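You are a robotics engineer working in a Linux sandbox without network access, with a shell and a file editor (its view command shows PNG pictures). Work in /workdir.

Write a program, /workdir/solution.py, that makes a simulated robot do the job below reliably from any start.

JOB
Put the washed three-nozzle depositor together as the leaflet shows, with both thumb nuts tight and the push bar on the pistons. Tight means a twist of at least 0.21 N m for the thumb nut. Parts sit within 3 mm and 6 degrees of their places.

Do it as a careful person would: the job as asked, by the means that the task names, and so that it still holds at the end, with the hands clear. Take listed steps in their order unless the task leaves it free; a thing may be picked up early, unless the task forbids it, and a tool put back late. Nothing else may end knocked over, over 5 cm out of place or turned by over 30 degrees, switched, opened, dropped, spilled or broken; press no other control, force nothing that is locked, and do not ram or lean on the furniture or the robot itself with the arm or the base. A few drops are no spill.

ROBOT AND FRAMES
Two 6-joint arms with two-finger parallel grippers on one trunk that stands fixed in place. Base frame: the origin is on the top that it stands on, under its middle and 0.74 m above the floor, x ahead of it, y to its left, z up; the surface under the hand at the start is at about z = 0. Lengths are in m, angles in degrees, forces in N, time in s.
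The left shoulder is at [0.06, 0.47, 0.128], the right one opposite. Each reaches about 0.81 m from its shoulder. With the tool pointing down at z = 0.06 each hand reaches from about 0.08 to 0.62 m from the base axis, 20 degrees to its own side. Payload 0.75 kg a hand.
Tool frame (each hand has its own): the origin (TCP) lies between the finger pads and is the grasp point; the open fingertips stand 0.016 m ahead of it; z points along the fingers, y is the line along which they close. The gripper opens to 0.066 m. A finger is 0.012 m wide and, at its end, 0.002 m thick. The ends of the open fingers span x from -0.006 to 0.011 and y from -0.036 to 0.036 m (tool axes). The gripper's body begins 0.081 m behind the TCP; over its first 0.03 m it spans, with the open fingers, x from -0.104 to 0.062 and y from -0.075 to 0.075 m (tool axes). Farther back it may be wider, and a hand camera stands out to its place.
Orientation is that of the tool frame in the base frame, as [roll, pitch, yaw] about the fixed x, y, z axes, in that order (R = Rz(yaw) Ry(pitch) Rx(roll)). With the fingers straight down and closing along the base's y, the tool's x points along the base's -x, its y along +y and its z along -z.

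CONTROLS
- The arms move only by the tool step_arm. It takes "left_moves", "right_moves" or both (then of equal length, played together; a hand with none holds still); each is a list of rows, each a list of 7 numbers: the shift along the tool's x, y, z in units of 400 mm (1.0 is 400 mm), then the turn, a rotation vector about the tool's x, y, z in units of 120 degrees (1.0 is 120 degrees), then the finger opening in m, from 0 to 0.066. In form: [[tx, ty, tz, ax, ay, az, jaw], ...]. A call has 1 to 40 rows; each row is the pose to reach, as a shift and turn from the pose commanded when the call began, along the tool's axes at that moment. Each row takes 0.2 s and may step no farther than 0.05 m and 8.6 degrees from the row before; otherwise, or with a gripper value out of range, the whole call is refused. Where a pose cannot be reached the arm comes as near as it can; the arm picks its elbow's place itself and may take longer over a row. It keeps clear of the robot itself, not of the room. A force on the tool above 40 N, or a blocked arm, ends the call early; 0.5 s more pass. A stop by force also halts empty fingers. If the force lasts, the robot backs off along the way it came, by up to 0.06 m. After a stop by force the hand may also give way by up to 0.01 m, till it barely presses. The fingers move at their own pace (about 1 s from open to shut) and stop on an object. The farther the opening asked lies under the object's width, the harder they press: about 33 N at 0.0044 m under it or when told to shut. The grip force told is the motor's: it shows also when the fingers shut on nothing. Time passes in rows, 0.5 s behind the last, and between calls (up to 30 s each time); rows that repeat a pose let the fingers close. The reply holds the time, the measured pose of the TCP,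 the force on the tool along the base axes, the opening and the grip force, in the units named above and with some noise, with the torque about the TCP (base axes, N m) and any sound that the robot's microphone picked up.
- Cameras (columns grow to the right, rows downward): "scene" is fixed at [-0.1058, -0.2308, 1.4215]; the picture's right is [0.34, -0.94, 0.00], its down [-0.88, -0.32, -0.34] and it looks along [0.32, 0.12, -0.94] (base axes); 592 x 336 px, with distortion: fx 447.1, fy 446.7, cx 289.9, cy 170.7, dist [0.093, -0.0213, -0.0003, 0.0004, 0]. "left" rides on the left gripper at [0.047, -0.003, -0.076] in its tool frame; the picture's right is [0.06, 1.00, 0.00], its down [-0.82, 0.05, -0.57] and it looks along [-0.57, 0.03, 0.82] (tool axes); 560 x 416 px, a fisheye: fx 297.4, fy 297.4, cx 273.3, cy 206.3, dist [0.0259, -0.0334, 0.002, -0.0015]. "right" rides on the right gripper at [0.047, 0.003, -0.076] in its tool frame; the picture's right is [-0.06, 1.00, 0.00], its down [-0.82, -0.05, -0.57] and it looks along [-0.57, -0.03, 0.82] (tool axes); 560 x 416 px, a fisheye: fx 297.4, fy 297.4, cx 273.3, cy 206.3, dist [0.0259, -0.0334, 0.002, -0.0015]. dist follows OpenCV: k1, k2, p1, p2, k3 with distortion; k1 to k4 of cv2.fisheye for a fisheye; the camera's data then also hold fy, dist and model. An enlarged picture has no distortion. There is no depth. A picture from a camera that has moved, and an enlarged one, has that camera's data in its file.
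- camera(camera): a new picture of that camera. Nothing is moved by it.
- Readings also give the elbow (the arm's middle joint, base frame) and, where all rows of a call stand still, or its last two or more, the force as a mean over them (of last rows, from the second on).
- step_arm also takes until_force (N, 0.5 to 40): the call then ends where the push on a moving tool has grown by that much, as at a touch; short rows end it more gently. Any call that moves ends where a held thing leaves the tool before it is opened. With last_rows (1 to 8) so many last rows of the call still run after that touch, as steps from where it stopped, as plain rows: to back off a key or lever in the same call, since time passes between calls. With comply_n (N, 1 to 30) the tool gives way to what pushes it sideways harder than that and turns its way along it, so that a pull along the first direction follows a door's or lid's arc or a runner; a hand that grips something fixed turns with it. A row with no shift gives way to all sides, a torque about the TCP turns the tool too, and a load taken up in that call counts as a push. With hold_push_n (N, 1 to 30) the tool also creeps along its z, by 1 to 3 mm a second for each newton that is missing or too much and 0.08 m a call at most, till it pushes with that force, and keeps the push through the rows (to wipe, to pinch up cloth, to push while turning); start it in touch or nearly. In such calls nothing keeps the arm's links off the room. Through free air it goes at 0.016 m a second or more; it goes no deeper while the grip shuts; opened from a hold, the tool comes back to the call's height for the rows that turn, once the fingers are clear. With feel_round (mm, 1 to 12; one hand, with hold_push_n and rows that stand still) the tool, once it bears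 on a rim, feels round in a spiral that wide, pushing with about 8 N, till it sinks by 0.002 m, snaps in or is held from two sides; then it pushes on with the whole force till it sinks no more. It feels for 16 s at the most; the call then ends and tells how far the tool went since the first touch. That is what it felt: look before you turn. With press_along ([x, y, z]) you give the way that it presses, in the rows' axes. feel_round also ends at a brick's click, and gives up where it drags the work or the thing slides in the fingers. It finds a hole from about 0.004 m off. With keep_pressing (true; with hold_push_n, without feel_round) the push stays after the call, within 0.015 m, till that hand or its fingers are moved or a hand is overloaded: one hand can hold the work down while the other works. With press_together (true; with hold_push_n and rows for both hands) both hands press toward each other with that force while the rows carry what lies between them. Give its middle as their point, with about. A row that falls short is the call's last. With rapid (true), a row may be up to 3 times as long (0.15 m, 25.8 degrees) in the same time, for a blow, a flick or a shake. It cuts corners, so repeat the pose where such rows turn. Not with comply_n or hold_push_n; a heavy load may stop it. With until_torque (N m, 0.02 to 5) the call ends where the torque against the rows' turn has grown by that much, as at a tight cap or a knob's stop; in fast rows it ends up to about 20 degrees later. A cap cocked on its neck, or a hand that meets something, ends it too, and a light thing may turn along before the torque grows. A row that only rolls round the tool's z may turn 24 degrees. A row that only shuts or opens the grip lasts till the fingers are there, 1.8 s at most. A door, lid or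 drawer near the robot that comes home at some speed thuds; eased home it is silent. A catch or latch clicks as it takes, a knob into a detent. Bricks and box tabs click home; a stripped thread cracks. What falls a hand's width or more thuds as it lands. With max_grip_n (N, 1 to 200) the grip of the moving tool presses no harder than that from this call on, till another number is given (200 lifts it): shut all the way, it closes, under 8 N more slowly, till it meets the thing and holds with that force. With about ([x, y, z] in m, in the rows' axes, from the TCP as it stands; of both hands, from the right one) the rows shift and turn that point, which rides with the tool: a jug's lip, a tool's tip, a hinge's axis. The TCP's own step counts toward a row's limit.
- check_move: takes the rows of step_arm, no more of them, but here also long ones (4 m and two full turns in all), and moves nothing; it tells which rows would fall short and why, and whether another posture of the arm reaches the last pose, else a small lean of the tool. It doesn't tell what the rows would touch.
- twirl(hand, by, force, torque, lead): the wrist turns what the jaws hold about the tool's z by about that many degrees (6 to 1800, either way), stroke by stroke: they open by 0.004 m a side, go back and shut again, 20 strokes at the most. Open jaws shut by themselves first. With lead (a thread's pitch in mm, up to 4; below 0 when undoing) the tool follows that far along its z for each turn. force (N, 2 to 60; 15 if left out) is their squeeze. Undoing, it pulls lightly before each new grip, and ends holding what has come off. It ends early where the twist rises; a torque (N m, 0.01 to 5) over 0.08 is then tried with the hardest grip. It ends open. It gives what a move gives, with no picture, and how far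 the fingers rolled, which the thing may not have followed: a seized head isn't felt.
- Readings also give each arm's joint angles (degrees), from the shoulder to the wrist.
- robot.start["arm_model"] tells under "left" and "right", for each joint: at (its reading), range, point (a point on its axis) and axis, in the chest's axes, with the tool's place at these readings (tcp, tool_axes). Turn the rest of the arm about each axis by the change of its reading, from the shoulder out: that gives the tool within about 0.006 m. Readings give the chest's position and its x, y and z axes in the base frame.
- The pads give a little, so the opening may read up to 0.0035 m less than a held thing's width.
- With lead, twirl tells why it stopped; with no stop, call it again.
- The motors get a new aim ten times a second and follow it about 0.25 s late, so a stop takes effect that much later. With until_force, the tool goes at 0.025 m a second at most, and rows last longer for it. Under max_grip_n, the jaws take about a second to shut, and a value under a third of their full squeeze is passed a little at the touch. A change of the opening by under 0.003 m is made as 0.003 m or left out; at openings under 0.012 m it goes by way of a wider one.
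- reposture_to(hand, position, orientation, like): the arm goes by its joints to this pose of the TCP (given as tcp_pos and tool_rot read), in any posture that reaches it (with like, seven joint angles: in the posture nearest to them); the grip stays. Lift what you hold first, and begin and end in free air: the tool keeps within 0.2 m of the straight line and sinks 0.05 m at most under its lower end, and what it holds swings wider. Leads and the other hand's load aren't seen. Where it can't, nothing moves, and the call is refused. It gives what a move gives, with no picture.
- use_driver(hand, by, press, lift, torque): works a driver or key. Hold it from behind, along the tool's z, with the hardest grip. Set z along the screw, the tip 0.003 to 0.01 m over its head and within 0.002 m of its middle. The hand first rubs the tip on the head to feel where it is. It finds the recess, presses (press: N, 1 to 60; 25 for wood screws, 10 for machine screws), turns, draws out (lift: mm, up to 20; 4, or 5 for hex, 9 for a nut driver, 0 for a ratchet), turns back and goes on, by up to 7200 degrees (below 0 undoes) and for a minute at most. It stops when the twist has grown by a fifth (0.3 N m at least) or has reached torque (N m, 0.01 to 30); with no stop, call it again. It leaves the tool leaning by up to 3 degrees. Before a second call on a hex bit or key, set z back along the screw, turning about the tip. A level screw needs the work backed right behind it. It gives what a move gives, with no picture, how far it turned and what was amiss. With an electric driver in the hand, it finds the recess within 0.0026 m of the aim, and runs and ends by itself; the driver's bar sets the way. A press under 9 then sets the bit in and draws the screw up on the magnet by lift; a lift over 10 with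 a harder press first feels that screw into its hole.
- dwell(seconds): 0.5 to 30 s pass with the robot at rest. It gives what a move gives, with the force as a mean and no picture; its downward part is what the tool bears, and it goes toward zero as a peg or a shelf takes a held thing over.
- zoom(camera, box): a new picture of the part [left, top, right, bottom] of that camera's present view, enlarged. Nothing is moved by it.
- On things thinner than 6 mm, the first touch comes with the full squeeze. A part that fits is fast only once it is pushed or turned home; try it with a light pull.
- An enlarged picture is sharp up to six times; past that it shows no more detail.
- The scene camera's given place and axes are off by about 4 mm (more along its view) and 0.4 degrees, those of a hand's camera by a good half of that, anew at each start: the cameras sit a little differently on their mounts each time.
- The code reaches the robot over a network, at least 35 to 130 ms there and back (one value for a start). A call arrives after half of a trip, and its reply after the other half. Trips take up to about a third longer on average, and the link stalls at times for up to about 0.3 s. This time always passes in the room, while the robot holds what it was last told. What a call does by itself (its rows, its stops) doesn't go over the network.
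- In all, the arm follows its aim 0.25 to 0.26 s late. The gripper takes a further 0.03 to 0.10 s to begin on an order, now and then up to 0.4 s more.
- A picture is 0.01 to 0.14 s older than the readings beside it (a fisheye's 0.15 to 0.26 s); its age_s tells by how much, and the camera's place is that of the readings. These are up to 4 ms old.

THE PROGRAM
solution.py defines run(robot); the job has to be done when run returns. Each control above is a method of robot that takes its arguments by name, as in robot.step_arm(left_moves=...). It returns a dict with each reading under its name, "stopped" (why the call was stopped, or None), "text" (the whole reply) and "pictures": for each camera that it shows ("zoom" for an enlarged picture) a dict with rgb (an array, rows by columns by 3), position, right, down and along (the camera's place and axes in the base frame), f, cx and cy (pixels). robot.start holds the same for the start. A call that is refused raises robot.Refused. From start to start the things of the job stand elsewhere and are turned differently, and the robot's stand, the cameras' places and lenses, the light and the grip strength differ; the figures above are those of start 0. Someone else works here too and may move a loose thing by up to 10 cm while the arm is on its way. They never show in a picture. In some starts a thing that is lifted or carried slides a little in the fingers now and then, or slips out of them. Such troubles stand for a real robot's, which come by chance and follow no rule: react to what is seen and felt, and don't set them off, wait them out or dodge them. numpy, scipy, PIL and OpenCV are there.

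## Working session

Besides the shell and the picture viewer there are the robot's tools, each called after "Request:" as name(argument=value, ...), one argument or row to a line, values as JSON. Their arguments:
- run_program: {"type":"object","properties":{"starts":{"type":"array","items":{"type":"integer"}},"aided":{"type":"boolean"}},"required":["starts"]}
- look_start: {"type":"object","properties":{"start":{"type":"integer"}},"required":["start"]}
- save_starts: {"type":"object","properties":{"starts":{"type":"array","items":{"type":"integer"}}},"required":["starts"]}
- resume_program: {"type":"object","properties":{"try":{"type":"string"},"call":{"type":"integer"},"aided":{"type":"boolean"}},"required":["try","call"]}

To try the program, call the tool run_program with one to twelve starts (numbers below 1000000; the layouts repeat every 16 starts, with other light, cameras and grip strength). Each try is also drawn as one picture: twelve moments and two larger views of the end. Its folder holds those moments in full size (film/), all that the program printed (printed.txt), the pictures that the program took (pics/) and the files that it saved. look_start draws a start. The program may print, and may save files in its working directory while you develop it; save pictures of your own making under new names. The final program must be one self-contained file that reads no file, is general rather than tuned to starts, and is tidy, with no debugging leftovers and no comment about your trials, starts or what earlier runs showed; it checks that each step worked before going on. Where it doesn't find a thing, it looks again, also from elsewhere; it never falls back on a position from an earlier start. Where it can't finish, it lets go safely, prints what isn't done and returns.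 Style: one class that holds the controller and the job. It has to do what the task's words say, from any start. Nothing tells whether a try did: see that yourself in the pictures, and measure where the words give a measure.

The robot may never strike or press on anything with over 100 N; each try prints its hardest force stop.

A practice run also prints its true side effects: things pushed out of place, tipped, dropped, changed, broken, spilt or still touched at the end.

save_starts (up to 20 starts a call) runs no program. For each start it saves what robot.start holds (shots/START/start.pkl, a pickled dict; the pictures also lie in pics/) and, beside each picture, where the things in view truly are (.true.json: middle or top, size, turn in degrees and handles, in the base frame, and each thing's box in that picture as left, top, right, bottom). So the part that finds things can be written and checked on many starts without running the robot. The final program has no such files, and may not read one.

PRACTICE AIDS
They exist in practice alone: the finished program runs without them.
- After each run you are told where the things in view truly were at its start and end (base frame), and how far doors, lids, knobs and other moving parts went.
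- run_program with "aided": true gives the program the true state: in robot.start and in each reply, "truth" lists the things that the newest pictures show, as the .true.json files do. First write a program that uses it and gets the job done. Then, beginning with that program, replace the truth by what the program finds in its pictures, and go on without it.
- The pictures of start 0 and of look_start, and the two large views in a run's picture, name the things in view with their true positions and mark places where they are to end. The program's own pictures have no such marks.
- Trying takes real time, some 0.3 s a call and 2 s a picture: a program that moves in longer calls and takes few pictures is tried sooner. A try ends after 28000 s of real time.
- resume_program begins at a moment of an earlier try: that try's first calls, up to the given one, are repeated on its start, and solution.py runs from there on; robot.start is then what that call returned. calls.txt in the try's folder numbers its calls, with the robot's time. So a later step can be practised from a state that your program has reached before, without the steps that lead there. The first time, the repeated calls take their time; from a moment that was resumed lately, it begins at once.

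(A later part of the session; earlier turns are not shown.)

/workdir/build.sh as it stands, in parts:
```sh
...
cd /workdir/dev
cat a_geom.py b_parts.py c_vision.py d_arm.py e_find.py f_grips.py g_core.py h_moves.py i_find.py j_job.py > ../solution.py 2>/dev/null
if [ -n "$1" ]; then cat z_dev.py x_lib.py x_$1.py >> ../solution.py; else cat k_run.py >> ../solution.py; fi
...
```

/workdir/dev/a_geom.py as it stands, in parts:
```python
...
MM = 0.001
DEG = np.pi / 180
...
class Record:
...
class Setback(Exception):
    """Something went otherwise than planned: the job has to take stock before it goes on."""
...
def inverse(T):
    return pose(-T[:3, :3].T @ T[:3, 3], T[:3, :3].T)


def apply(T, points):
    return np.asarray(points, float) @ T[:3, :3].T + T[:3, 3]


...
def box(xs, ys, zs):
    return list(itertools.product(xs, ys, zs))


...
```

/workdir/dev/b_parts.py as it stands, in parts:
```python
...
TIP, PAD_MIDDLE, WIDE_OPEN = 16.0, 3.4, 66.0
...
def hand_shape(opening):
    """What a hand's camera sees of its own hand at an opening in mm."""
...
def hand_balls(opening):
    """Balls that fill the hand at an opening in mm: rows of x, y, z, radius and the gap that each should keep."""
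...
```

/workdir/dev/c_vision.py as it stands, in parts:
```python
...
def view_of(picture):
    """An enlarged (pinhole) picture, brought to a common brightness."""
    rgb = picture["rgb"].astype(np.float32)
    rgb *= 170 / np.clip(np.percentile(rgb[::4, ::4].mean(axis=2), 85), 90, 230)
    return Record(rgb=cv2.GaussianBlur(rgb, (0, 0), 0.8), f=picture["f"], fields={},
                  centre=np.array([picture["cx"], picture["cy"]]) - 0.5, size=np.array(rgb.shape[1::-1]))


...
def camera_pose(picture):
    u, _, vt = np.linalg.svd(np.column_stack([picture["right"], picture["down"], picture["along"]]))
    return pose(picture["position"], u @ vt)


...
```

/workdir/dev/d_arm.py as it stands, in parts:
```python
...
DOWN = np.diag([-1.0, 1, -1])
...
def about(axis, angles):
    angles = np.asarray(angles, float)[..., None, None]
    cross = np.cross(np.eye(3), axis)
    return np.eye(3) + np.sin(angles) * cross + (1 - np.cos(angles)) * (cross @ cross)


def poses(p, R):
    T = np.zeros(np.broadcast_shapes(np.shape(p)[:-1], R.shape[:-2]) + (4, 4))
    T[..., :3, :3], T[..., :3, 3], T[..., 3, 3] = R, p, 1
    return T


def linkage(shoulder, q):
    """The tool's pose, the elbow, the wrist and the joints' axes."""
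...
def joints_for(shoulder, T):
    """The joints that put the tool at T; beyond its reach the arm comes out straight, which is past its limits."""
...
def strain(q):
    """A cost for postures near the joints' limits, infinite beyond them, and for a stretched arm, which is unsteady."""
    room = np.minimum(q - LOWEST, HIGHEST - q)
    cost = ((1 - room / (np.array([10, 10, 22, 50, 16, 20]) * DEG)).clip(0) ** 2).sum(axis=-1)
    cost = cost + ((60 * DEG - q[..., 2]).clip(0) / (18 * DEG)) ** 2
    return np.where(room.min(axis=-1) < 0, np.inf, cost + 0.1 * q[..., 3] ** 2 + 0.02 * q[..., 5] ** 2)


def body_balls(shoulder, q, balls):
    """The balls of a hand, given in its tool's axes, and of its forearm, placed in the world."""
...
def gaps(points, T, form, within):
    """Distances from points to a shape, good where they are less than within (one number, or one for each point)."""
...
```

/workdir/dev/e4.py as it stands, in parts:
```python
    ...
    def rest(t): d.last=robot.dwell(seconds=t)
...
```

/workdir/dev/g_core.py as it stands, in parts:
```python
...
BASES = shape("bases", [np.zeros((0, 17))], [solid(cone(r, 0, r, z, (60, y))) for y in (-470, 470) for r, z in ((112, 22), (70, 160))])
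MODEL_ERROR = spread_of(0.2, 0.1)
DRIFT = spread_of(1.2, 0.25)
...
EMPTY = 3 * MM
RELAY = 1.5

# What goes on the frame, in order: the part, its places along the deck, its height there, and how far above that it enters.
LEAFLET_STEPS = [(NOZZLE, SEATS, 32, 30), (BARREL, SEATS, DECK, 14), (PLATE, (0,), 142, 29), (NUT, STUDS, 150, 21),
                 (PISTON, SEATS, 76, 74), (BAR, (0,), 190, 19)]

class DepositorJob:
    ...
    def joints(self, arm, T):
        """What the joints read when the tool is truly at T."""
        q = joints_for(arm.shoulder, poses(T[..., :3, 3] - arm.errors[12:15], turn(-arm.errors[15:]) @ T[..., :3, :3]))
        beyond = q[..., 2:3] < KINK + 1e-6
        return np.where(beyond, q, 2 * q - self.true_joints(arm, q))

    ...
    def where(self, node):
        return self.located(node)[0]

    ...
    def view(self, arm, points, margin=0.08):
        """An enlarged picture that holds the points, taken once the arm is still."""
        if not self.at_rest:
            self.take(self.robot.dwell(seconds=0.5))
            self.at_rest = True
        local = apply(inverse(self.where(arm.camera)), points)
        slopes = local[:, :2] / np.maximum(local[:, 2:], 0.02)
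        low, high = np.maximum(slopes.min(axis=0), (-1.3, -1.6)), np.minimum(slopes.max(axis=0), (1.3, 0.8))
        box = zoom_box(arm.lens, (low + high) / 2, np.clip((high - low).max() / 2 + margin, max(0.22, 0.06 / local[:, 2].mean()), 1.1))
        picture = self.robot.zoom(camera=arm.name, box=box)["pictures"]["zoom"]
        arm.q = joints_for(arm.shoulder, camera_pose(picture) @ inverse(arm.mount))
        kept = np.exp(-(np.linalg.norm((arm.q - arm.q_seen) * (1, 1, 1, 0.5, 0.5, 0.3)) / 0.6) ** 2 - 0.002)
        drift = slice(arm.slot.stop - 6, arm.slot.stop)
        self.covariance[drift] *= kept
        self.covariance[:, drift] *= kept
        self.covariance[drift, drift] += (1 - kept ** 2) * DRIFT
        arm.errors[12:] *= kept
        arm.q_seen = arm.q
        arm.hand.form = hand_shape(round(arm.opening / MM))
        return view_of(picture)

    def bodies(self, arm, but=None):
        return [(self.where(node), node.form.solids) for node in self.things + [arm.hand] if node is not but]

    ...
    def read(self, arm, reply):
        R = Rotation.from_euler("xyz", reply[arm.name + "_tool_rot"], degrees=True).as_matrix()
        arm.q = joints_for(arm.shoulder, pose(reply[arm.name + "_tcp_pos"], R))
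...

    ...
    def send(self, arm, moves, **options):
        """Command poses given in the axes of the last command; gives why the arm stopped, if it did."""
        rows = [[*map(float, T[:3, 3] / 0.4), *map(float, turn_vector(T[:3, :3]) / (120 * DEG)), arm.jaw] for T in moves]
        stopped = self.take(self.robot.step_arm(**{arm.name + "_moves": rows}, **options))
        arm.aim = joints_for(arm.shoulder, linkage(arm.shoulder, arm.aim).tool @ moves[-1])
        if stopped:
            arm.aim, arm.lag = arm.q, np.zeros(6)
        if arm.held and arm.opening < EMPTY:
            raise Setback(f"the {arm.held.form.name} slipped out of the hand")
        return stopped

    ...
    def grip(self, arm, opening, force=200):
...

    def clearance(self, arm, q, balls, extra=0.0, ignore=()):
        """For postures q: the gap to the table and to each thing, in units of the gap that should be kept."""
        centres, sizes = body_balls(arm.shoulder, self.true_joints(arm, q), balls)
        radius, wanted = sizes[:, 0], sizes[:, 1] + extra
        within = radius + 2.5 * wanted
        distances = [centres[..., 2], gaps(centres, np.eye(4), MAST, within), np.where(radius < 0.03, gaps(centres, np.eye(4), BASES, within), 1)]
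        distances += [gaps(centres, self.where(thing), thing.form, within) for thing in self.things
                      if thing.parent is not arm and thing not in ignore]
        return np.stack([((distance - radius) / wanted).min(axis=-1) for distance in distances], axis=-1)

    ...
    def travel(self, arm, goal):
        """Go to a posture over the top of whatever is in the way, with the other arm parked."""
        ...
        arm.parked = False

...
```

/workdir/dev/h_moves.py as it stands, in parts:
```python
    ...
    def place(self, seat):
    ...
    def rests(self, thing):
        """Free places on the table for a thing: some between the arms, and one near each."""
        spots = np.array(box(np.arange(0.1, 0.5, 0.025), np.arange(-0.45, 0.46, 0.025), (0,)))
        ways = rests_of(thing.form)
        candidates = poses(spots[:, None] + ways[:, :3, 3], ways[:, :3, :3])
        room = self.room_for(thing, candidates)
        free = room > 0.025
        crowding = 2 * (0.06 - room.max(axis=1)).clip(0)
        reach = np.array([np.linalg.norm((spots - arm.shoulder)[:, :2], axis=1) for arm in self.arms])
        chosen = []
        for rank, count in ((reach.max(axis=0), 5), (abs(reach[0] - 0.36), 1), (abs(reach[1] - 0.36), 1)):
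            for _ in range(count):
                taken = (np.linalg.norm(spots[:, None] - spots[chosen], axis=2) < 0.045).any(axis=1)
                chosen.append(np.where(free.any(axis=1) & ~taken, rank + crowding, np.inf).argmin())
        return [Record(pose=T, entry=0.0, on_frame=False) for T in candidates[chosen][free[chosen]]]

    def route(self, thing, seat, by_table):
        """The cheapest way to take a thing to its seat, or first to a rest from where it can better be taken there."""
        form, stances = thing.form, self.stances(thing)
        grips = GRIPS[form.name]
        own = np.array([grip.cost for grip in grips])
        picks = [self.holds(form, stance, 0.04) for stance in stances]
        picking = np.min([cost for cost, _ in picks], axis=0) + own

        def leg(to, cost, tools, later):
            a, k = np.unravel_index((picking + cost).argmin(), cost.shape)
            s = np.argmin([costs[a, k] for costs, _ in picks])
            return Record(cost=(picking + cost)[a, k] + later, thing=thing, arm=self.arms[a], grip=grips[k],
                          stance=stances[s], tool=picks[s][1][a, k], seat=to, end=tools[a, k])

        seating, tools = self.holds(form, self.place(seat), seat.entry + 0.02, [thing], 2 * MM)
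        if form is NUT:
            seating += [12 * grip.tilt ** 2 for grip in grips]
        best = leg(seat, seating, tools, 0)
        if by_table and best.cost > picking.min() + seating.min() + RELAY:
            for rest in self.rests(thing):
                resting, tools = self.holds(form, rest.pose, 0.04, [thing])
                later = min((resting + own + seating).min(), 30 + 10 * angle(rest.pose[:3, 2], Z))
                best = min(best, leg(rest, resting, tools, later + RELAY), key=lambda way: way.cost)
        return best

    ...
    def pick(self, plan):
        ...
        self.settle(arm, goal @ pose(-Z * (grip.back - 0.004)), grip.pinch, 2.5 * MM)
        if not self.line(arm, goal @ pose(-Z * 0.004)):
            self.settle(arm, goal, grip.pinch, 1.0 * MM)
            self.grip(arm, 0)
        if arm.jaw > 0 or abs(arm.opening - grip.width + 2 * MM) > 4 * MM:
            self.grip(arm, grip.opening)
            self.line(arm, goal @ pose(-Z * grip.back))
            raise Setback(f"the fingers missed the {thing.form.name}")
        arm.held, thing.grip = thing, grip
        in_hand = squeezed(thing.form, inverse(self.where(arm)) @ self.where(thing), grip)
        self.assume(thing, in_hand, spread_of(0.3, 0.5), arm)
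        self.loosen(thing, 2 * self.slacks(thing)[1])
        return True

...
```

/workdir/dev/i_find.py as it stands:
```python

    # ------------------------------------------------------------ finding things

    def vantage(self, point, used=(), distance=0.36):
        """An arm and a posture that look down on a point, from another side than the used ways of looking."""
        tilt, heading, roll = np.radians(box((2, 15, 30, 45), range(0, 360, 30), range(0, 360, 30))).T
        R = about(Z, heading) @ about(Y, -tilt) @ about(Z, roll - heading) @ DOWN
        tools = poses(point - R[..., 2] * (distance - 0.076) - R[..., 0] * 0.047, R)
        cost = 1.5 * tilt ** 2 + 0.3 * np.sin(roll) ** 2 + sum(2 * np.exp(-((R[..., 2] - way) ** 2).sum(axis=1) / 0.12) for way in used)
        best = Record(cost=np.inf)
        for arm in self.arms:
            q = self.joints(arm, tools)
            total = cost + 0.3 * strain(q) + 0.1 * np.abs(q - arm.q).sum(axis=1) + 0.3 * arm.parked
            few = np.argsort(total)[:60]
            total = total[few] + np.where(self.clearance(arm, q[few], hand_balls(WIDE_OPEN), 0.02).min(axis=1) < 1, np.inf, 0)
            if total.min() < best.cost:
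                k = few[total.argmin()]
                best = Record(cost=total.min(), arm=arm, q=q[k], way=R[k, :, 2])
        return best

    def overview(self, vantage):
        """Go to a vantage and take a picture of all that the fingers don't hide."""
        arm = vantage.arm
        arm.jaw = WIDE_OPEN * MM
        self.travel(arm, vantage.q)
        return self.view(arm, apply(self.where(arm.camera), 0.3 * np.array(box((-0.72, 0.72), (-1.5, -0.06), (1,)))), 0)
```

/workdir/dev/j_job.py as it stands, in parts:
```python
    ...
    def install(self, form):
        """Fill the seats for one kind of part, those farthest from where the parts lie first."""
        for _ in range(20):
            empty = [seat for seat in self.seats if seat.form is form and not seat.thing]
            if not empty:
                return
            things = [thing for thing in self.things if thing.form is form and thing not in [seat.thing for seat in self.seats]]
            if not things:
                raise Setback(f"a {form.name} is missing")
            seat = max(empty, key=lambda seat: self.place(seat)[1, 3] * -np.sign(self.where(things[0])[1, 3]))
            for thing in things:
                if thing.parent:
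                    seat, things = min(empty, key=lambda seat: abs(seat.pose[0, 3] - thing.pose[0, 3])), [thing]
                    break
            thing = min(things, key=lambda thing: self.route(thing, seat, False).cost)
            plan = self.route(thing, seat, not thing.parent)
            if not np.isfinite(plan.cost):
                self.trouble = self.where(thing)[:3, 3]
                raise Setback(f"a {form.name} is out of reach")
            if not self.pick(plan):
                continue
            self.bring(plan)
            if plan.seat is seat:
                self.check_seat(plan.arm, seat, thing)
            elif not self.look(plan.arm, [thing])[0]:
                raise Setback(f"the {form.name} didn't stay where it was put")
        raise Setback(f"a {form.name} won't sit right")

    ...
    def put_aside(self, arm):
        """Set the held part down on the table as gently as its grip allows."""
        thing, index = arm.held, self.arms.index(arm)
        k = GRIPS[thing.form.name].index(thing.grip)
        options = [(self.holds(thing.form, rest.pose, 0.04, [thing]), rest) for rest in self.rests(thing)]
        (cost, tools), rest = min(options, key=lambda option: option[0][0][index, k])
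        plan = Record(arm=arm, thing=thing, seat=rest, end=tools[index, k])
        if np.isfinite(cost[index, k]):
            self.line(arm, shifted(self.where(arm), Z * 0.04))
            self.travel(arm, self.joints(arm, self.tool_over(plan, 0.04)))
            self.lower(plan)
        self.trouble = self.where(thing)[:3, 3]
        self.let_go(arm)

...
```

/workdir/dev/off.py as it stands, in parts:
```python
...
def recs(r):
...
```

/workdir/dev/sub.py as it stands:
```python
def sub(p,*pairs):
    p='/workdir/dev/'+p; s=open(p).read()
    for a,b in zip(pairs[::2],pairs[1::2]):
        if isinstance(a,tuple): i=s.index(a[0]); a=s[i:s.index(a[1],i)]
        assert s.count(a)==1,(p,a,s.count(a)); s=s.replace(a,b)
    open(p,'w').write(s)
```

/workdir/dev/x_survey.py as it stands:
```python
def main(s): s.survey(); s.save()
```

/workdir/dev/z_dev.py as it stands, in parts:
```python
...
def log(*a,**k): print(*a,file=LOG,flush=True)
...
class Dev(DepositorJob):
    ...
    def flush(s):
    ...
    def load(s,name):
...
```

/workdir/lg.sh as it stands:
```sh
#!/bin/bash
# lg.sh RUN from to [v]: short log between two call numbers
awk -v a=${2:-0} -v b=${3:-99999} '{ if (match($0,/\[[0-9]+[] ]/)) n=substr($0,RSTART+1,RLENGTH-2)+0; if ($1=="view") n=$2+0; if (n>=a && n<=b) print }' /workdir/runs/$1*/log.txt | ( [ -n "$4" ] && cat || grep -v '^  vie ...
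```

```bash
cd /workdir && ./lg.sh 027_start13 0 60 | head -5; ./lg.sh 027_start13 270 510 | cut -c1-230
```

```text
[32 t40] saved step1.pkl
[32 t40] PICK frame left tilt -15 z 56 cost 0.00 from [339.66 48.64 0.39] 0 to [210. 25. -0.] TABLE 118
[40 t55] picked True 0.0578
[56 t76] frame est [217.48 30.54 85.52] tilt 0.0 yaw 137.9 T[0.218, 0.03, 0.086] tilt 0 yaw 138.0 awk [1.04]
[56 t76] saved step2.pkl
(-0.6 0.3 27.6|3) (-0.8 0.6 27.2|3) (-0.4 -0.1 27.1|3) (1.3 0.5 23.3|3) (1.4 0.7 19.6|3) (1.3 0.7 16.4|3) (1.4 0.5 14.5|3) (1.2 0.4 10.6|3) (1.4 0.0 7.4|3) (1.5 0.7 3.8|3) (1.4 0.3 0.6|3) (1.3 -0.3 -1.9|6) (1.2 -0.1 -1.8|7) [281 t
[285 t337] SEAT True clamp plate est [215.53 31.44 145.99] tilt 0.0 yaw 137.5 T[0.218, 0.029, 0.146] tilt 0 yaw 137.0
[285 t337] saved step5.pkl
[285 t337] PICK thumb nut left tilt -15 z 11 cost 1.45 from [460.81 257.24 2.76] 37 to [291. -37.63 149.99] 
[294 t352] picked True 0.0301
(-0.3 1.2 23.4|7) (-0.2 1.1 23.4|10) (-0.1 0.9 23.5|4) [311 t370] lowered 23.5 elbow 47
(0.2 -1.1 26.0|-8) (-0.0 -0.5 23.4|11) (-0.1 -0.5 23.4|13) [322 t396] lowered 23.4 elbow 43
(0.7 2.0 21.3|8) (-0.0 1.4 21.1|10) (-0.0 1.1 21.1|11) (-0.1 0.9 21.1|12) [338 t424] lowered 21.1 elbow 44
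(0.9 -0.8 21.6|12) (0.8 -0.8 21.6|13) (-0.3 -0.7 21.4|5) (-0.9 -0.4 21.4|21) [355 t453] lowered 21.4 elbow 45
(-0.4 0.4 22.3|6) (0.1 0.5 21.8|6) (-0.4 1.6 21.7|-4) (-0.3 1.6 21.7|10) [371 t482] lowered 21.7 elbow 45
[373 t500] SETBACK Setback("the thumb nut won't go into its place")
(0.4 0.2 18.0|-2) (-0.5 0.9 13.0|6) (0.4 -0.3 8.6|5) (-0.4 -0.5 4.8|6) (0.3 -0.5 1.2|4) (1.2 0.1 0.6|17) [381 t519] lowered 0.6 elbow 123
[389 t528] PICK thumb nut left tilt -15 z 11 cost 2.11 from [248.51 413.58 4.2 ] 44 to [ 150. -100. 0.] TABLE 0
[396 t545] picked True 0.0286
(0.5 0.2 3.5|14) (0.6 -0.8 3.7|16) (0.7 -1.0 3.7|7) (0.9 -1.1 3.5|10) [408 t561] lowered 3.5 elbow 62
[412 t564] PICK thumb nut left tilt 0 z 11 cost 0.67 from [149.22 -95.79 -1.22] 1 to [141.42 98.42 149.98] 
[415 t568] SETBACK Setback('the thumb nut is no longer where it was')
[422 t583] PICK thumb nut left tilt 30 z 11 cost 3.23 from [425.72 440.14 10.91] 81 to [425. 0. 0.] TABLE 0
 [424] step_arm: the left forearm leant on something, up to 23 N | head pan, tilt: [14.0, 59.5] | stops so far: 1 | stopped in row 17 (left hand): the arm was blocked
[424 t597] SETBACK Setback('the left arm was stopped on its way: stopped in row 17 (left hand): the arm was blocked')
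[430 t606] PICK thumb nut left tilt 15 z 11 cost 1.21 from [425.75 441.88 9.63] 73 to [141.66 98.77 149.97] 
 [431] step_arm: the left forearm leant on something, up to 35 N | head pan, tilt: [14.0, 59.5] | hardest press of base, trunk or arm so far: 33 N | stops so far: 2 | stopped in row 21 (left hand): the arm was blocked (forearm on 
[431 t611] SETBACK Setback('the left arm was stopped on its way: stopped in row 21 (left hand): the arm was blocked (forearm on something outside)')
[437 t619] PICK thumb nut left tilt 45 z 11 cost 2.66 from [425.67 438.64 12.65] 88 to [425. 450. 0.] TABLE 0
 [438] step_arm: the left forearm leant on something, up to 13 N | head pan, tilt: [14.0, 59.5] | hardest press of base, trunk or arm so far: 33 N | stops so far: 3 | stopped in row 20 (left hand): the arm was blocked (forearm on 
[438 t631] SETBACK Setback('the left arm was stopped on its way: stopped in row 20 (left hand): the arm was blocked (forearm on something outside)')
[444 t639] PICK thumb nut left tilt -45 z 11 cost 2.79 from [425.61 439.86 11.22] 82 to [425. 450. 0.] TABLE 0
[453 t663] picked True 0.0264
(0.2 0.7 2.4|3) (-0.1 -1.3 -0.4|3) (0.3 -1.1 -2.3|6) (0.3 -1.1 -2.4|13) [465 t678] lowered -2.4 elbow 82
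[469 t681] PICK thumb nut right tilt -60 z 11 cost 4.73 from [149.14 -80.23 14.6 ] 92 to [125. -25. 0.] TABLE 0
[478 t705] picked True 0.0284
(-0.6 0.8 4.5|5) (0.1 -0.1 1.1|4) (-0.3 -0.7 -1.5|8) (-0.3 0.3 -1.8|14) [490 t722] lowered -1.8 elbow 126
[494 t727] SETBACK Setback('a thumb nut is out of reach')
[500 t737] SETBACK Setback('a thumb nut is out of reach')
[507 t750] SETBACK Setback('a thumb nut is missing')
[507 t750] saved step6.pkl
[508 t753] saved step7.pkl
```

View /workdir/runs/027_start13/film.png

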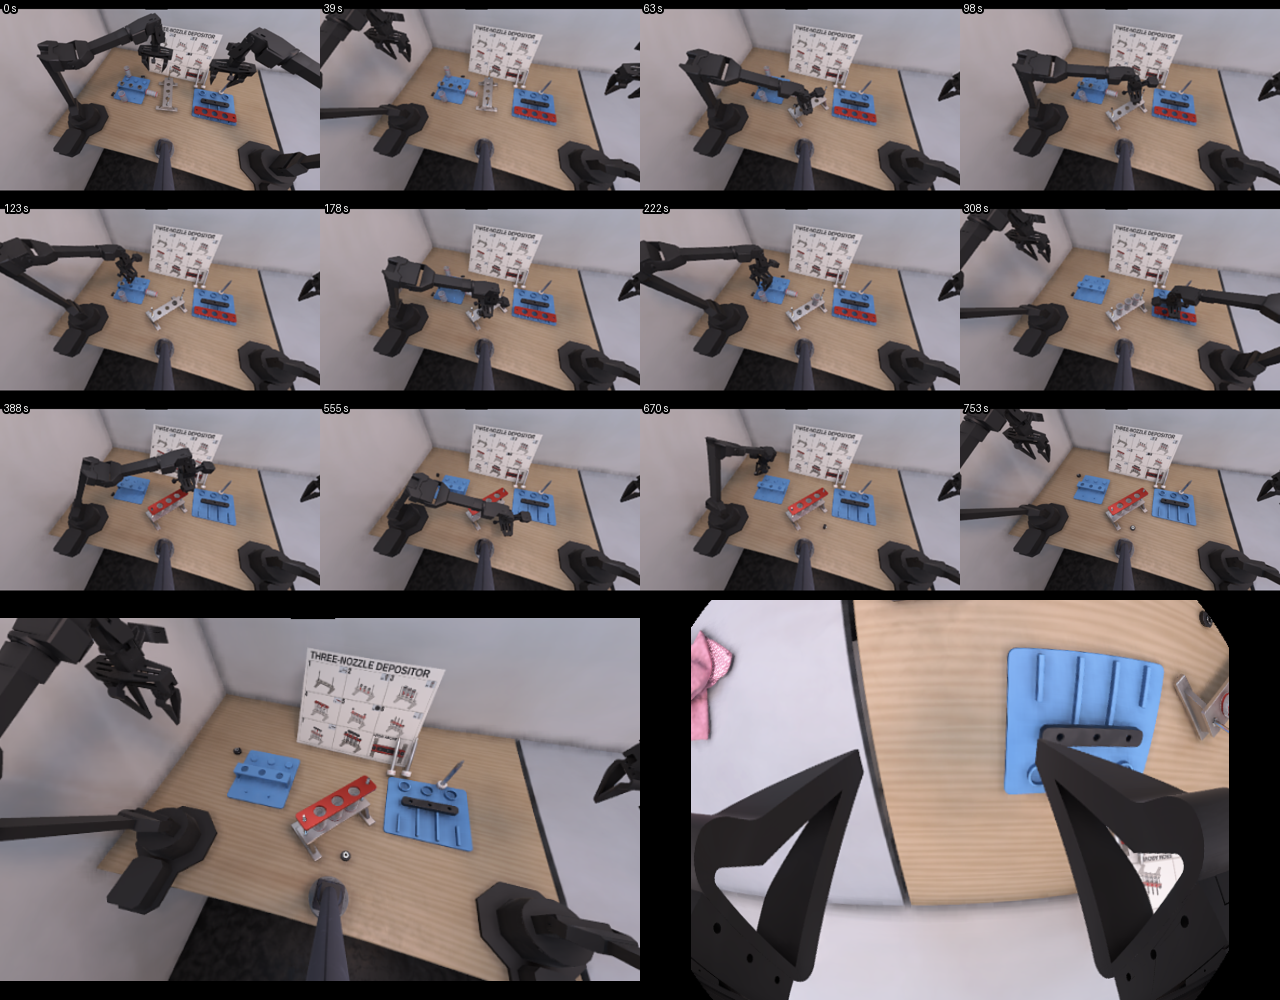

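```bash
cd /workdir && cat > /tmp/a.py <<'E'
exec(open('/workdir/dev/off.py').read())
r='027_start13'; R={x['n']:x for x in recs(r)}
sh=np.array([.06,.47,.128])
for n in (424,431,438):
    c,sz=body_balls(sh,R[n]['q'],hand_balls(38)); d=c[:,1]+sz[:,0]; k=d.argmax(); print(n,c[k]*1e3,sz[k]*1e3,d[k]*1e3, linkage(sh,R[n]['q']).wrist*1e3)
ims=[]
for st in range(16):
    s=pickle.load(open(f'/workdir/shots/{st}/start.pkl','rb')); p=s['pictures']['scene']; C=camera_pose(p)
    g=np.stack(np.meshgrid(np.linspace(.8,-.8,320),np.linspace(.95,-.25,240)),-1)[...,::-1]; P=np.dstack([g,0*g[...,0]]); l=(P-C[:3,3])@C[:3,:3]
    j=json.load(open(f'/workdir/shots/{st}/pics/000_scene.json')); dist=np.array(j.get('dist') or [0,0,0,0,0],float); K=np.array([[p['f'],0,p['cx']],[0,p['f'],p['cy']],[0,0,1.]])
    if 'fish' in str(j.get('model')): px=cv2.fisheye.projectPoints(l.reshape(-1,1,3),np.zeros(3),np.zeros(3),K,dist[:4])[0]
    else: px=cv2.projectPoints(l.reshape(-1,3),np.zeros(3),np.zeros(3),K,dist)[0]
    im=cv2.remap(p['rgb'],px.reshape(240,320,2).astype(np.float32),None,cv2.INTER_LINEAR)
    for y in (.55,.6,.65,-.55,-.6): u=int((.8-y)*200); im[::4,u]=(0,255,0)
    for x in (0,.7,.75): v=int((.95-x)*200); im[v,::4]=(0,255,0)
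    ims.append(im)
cv2.imwrite('/workdir/pics/t.png',np.vstack([np.hstack(ims[i:i+4]) for i in range(0,16,4)])[...,::-1])
E
python3 /tmp/a.py; grep '^  view' runs/027_start13/log.txt | awk '$2>=286 && $2<=416' | cut -c1-130; python3 dev/v.py 027_start13 286:345 4 340
```

```text
424 [426.48 607.15 238.07] [35. 12.] 642.146221819244 [426.48 607.15 238.07]
431 [449.03 608.24 175.31] [35. 12.] 643.242455372641 [449.03 608.24 175.31]
438 [433.96 607.26 212.14] [35. 12.] 642.262322173881 [433.96 607.26 212.14]
  view 289 left f653 barrel d:0.69(0.9,0.1) thumb nu:0.48(1.7,3.7)
  view 298 left f488 piston d:0.73(1.3,0.1) frame:0.57(2.2,0.1) clamp pl:0.73(1.2,0.1) thumb nu:0.51(0.3,2.1)
  view 304 left f486 piston d:0.75(0.2,0.0) frame:0.62(0.2,0.1) clamp pl:0.73(0.3,0.1) thumb nu:0.50(0.1,0.6)
  view 315 left f458 piston d:0.67(0.4,0.0) frame:0.63(0.6,0.4) clamp pl:0.75(0.6,0.3) thumb nu:0.40(3.4,2.2)
  view 319 left f476 piston d:0.76(0.1,0.0) frame:0.59(0.3,0.1) clamp pl:0.77(0.1,0.0) thumb nu:0.38(0.6,0.1)
  view 326 left f475 piston d:0.66(0.1,0.0) frame:0.56(0.4,0.2) clamp pl:0.78(0.4,0.2) thumb nu:0.38(0.5,0.2)
  view 331 left f475 piston d:0.77(0.0,0.0) frame:0.63(0.1,0.0) clamp pl:0.76(0.2,0.0) thumb nu:0.38(0.3,0.1)
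  view 342 left f468 piston d:0.68(0.1,0.0) frame:0.62(0.2,0.1) clamp pl:0.79(0.2,0.1) thumb nu:0.39(0.5,0.1)
  view 348 left f470 piston d:0.75(0.1,0.0) frame:0.62(0.1,0.0) clamp pl:0.75(0.1,0.0) thumb nu:0.39(0.3,0.1)
  view 359 left f465 piston d:0.66(0.3,0.0) frame:0.61(0.2,0.0) clamp pl:0.76(0.1,0.0) thumb nu:0.41(0.3,0.0)
  view 365 left f468 piston d:0.76(0.2,0.0) frame:0.63(0.2,0.0) clamp pl:0.76(0.1,0.0) thumb nu:0.40(0.3,0.1)
  view 386 left f381 barrel d:0.75(2.0,0.2) hand:0.94(0.0,0.0) thumb nu:0.50(2.0,10.3)
  view 389 left f378 barrel d:0.83(1.3,0.1) hand:0.98(0.0,0.0) thumb nu:0.66(3.7,0.9)
  view 392 left f671 barrel d:0.71(0.5,0.0) thumb nu:0.45(0.6,3.7)
  view 400 left f482 thumb nu:0.51(1.4,3.6)
  view 403 left f480 thumb nu:0.52(0.3,1.2)
  view 412 left f546 piston d:0.86(0.6,0.0) thumb nu:0.37(9.4,1.4)
  view 415 left f652 thumb nu:0.33(0.0,0.0)
```

View /workdir/pics/t.png

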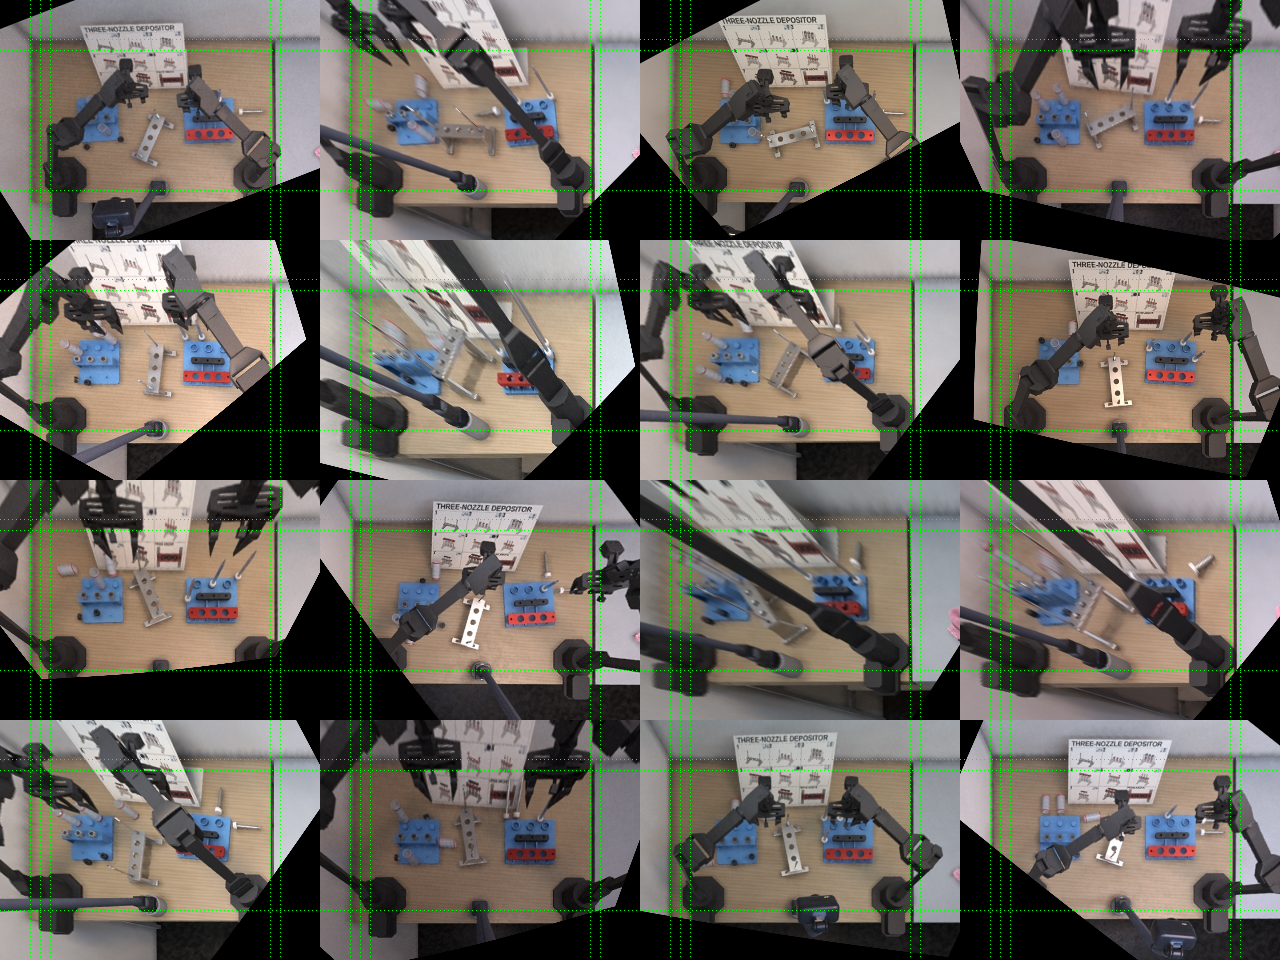

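View /workdir/pics/s.png

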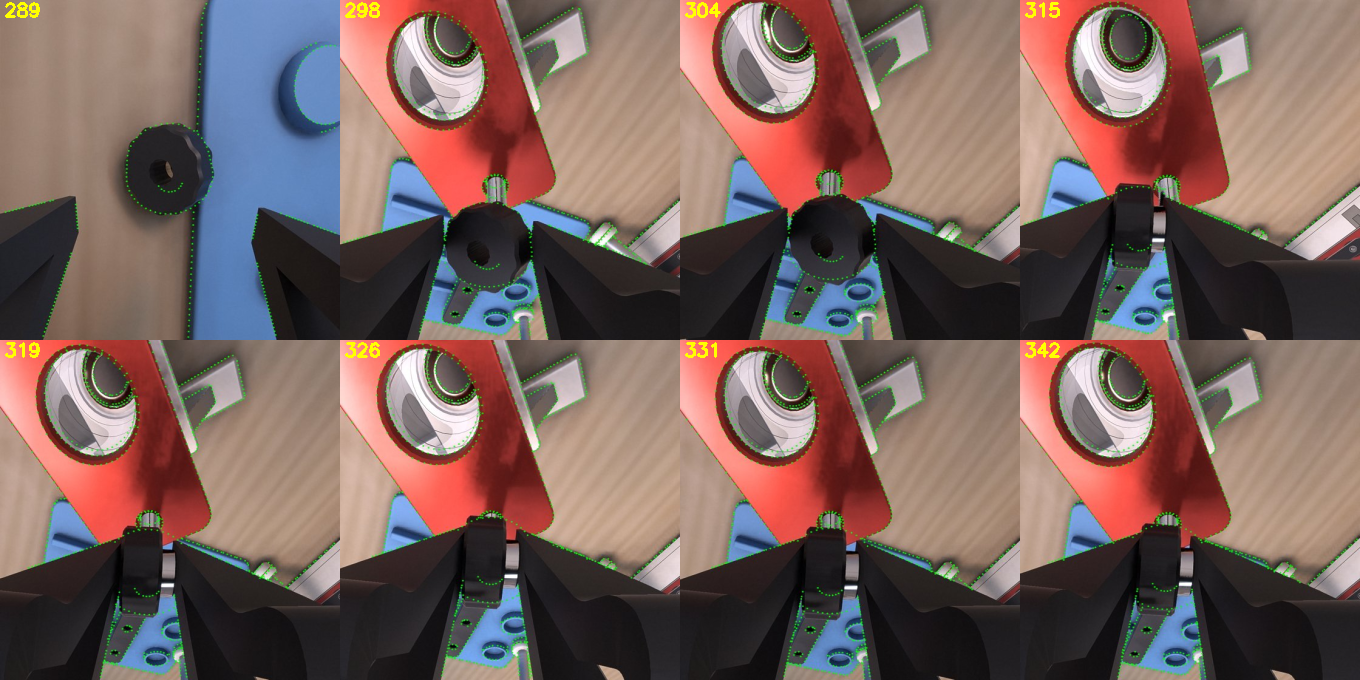

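```bash
cd /workdir
python3 dev/v.py 027_start13 0:32 5 310 raw
```

```text
(no output)
```

View /workdir/pics/s.png

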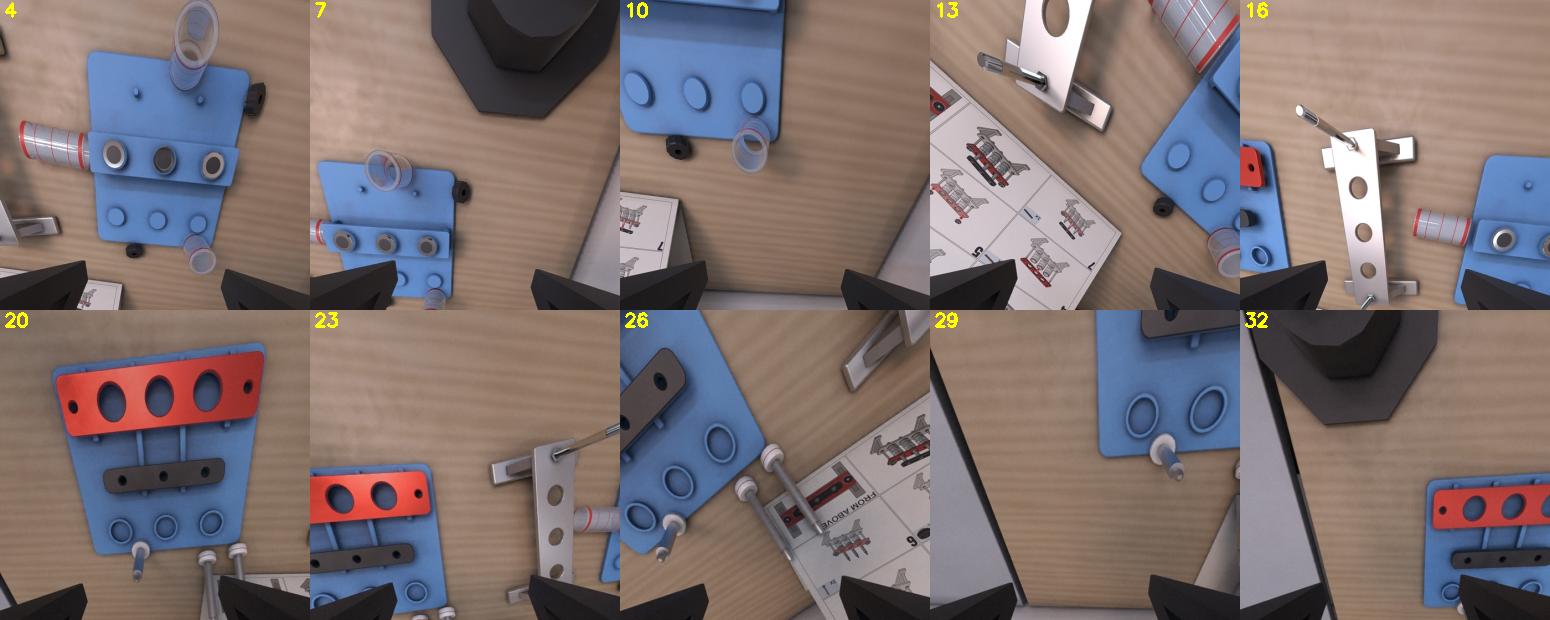

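```bash
cd /workdir && python3 - <<'E'
exec(open('/workdir/dev/sub.py').read())
sub('g_core.py','MODEL_ERROR =','''WORK_LOW, WORK_HIGH = np.array([-0.05, -0.55]), np.array([0.72, 0.63])
MODEL_ERROR =''',
'''        distances += [gaps(centres, self.where(thing)''','''        distances += [(WORK_HIGH - centres[..., :2]).min(axis=-1)]
        distances += [gaps(centres, self.where(thing)''',
('''        arm.q = joints_for(arm.shoulder, camera_pose(picture)''','''    def bodies'''),'''        view = view_of(picture)
        view.arm, view.q, view.opening = arm, joints_for(arm.shoulder, camera_pose(picture) @ inverse(arm.mount)), arm.opening
        self.recall(view)
        return view

    def recall(self, view):
        """Take the arm to be as it was for the view. The farther it has come, the less is known of its drift."""
        arm = view.arm
        kept = np.exp(-(np.linalg.norm((view.q - arm.q_seen) * (1, 1, 1, 0.5, 0.5, 0.3)) / 0.6) ** 2 - 0.002)
        drift = slice(arm.slot.stop - 6, arm.slot.stop)
        self.covariance[drift] *= kept
        self.covariance[:, drift] *= kept
        self.covariance[drift, drift] += (1 - kept ** 2) * DRIFT
        arm.errors[12:] *= kept
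        arm.q = arm.q_seen = view.q
        arm.hand.form = hand_shape(round(view.opening / MM))

''',
'''        if arm.held and arm.opening < EMPTY:
            raise Setback(f"the {arm.held.form.name} slipped out of the hand")''','''        if arm.held and arm.grasp - arm.opening > 4 * MM:
            arm.grasp = arm.opening
            raise Setback(f"the {arm.held.form.name} slipped in the hand")''')
sub('h_moves.py','arm.held, thing.grip = thing, grip','arm.held, arm.grasp, thing.grip = thing, arm.opening, grip',
'''            seating += [12 * grip.tilt ** 2 for grip in grips]
''','''            elbows = np.array([self.joints(arm, each)[:, 2] for arm, each in zip(self.arms, tools)])
            seating += [12 * grip.tilt ** 2 for grip in grips] + (55 * DEG - elbows).clip(0) / (5 * DEG)
''',
'''Record(pose=T, entry=0.0, on_frame=False) for T in''','''Record(pose=T, entry=0.0, on_frame=False, cost=1 - T[2, 2]) for T in''',
'leg(rest, resting, tools, later + RELAY)','leg(rest, resting, tools, later + rest.cost + RELAY)',
'np.arange(-0.45, 0.46, 0.025)','np.arange(-0.45, 0.41, 0.025)')
sub('j_job.py','''seat = max(empty, key=lambda seat: self.place(seat)[1, 3] * -np.sign(self.where(things[0])[1, 3]))''',
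'''side = np.sign(sum(self.where(thing)[1, 3] for thing in things))
            seat = min(empty, key=lambda seat: side * self.place(seat)[1, 3])''',
'key=lambda option: option[0][0][index, k])','key=lambda option: option[0][0][index, k] + 2 * option[1].cost)')
open('/workdir/dev/i_find.py','w').write('''
    # ------------------------------------------------------------ finding things

    def vantage(self, point, used=()):
        """An arm and a posture high over the table that look at a point, from another side than the used ways."""
        tilt, heading, roll = np.radians(box((2, 15, 30, 42), range(0, 360, 30), range(0, 360, 30))).T
        R = about(Z, heading) @ about(Y, -tilt) @ about(Z, roll - heading) @ DOWN
        tools = poses(point + R[..., 2] * (OVERLOOK - point[2]) / R[:, 2:, 2] - R[..., 0] * 0.047, R)
        cost = 1.5 * tilt ** 2 + 0.3 * np.sin(roll) ** 2 + sum(2 * np.exp(-((R[..., 2] - way) ** 2).sum(axis=1) / 0.12) for way in used)
        best = Record(cost=np.inf)
        for arm in self.arms:
            q = self.joints(arm, tools)
            total = cost + 0.3 * strain(q) + 0.1 * np.abs(q - arm.q).sum(axis=1) + 0.3 * arm.parked + 100 * bool(arm.held)
            few = np.argsort(total)[:60]
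            total = total[few] + np.where(self.clearance(arm, q[few], hand_balls(WIDE_OPEN), 0.02).min(axis=1) < 1, np.inf, 0)
            if total.min() < best.cost:
                k = few[total.argmin()]
                best = Record(cost=total.min(), arm=arm, q=q[k], way=R[k, :, 2])
        return best

    def overview(self, vantage):
        """Go to a vantage and take a picture of all that the fingers don't hide."""
        arm = vantage.arm
        if not arm.held:
            arm.jaw = WIDE_OPEN * MM
        self.travel(arm, vantage.q)
        return self.view(arm, apply(self.where(arm.camera), 0.3 * np.array(box((-0.72, 0.72), (-1.5, -0.06), (1,)))), 0)
''')
sub('g_core.py','RELAY = 1.5\n','''RELAY = 1.5
OVERLOOK = 0.3
SPOTS = [(0.34, 0.13), (0.48, 0.15), (0.48, 0.38), (0.34, 0.32), (0.2, 0.38), (0.18, 0.13),
         (0.34, -0.13), (0.48, -0.15), (0.48, -0.38), (0.34, -0.32), (0.2, -0.38), (0.18, -0.13)]
''')
open('/workdir/dev/x_survey.py','w').write('''def main(s):
    pickle.dump(s.robot.start,open('start.pkl','wb'))
    for x,y in SPOTS: s.overview(s.vantage(np.array([x,y,.02])))
    s.flush()
''')
E
./build.sh survey; grep -n "van=s.vantage" dev/z_dev.py | cut -c1-80
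```

```text
84:            van=s.vantage(np.array([x,y,.02]),used if near is not None else (
```

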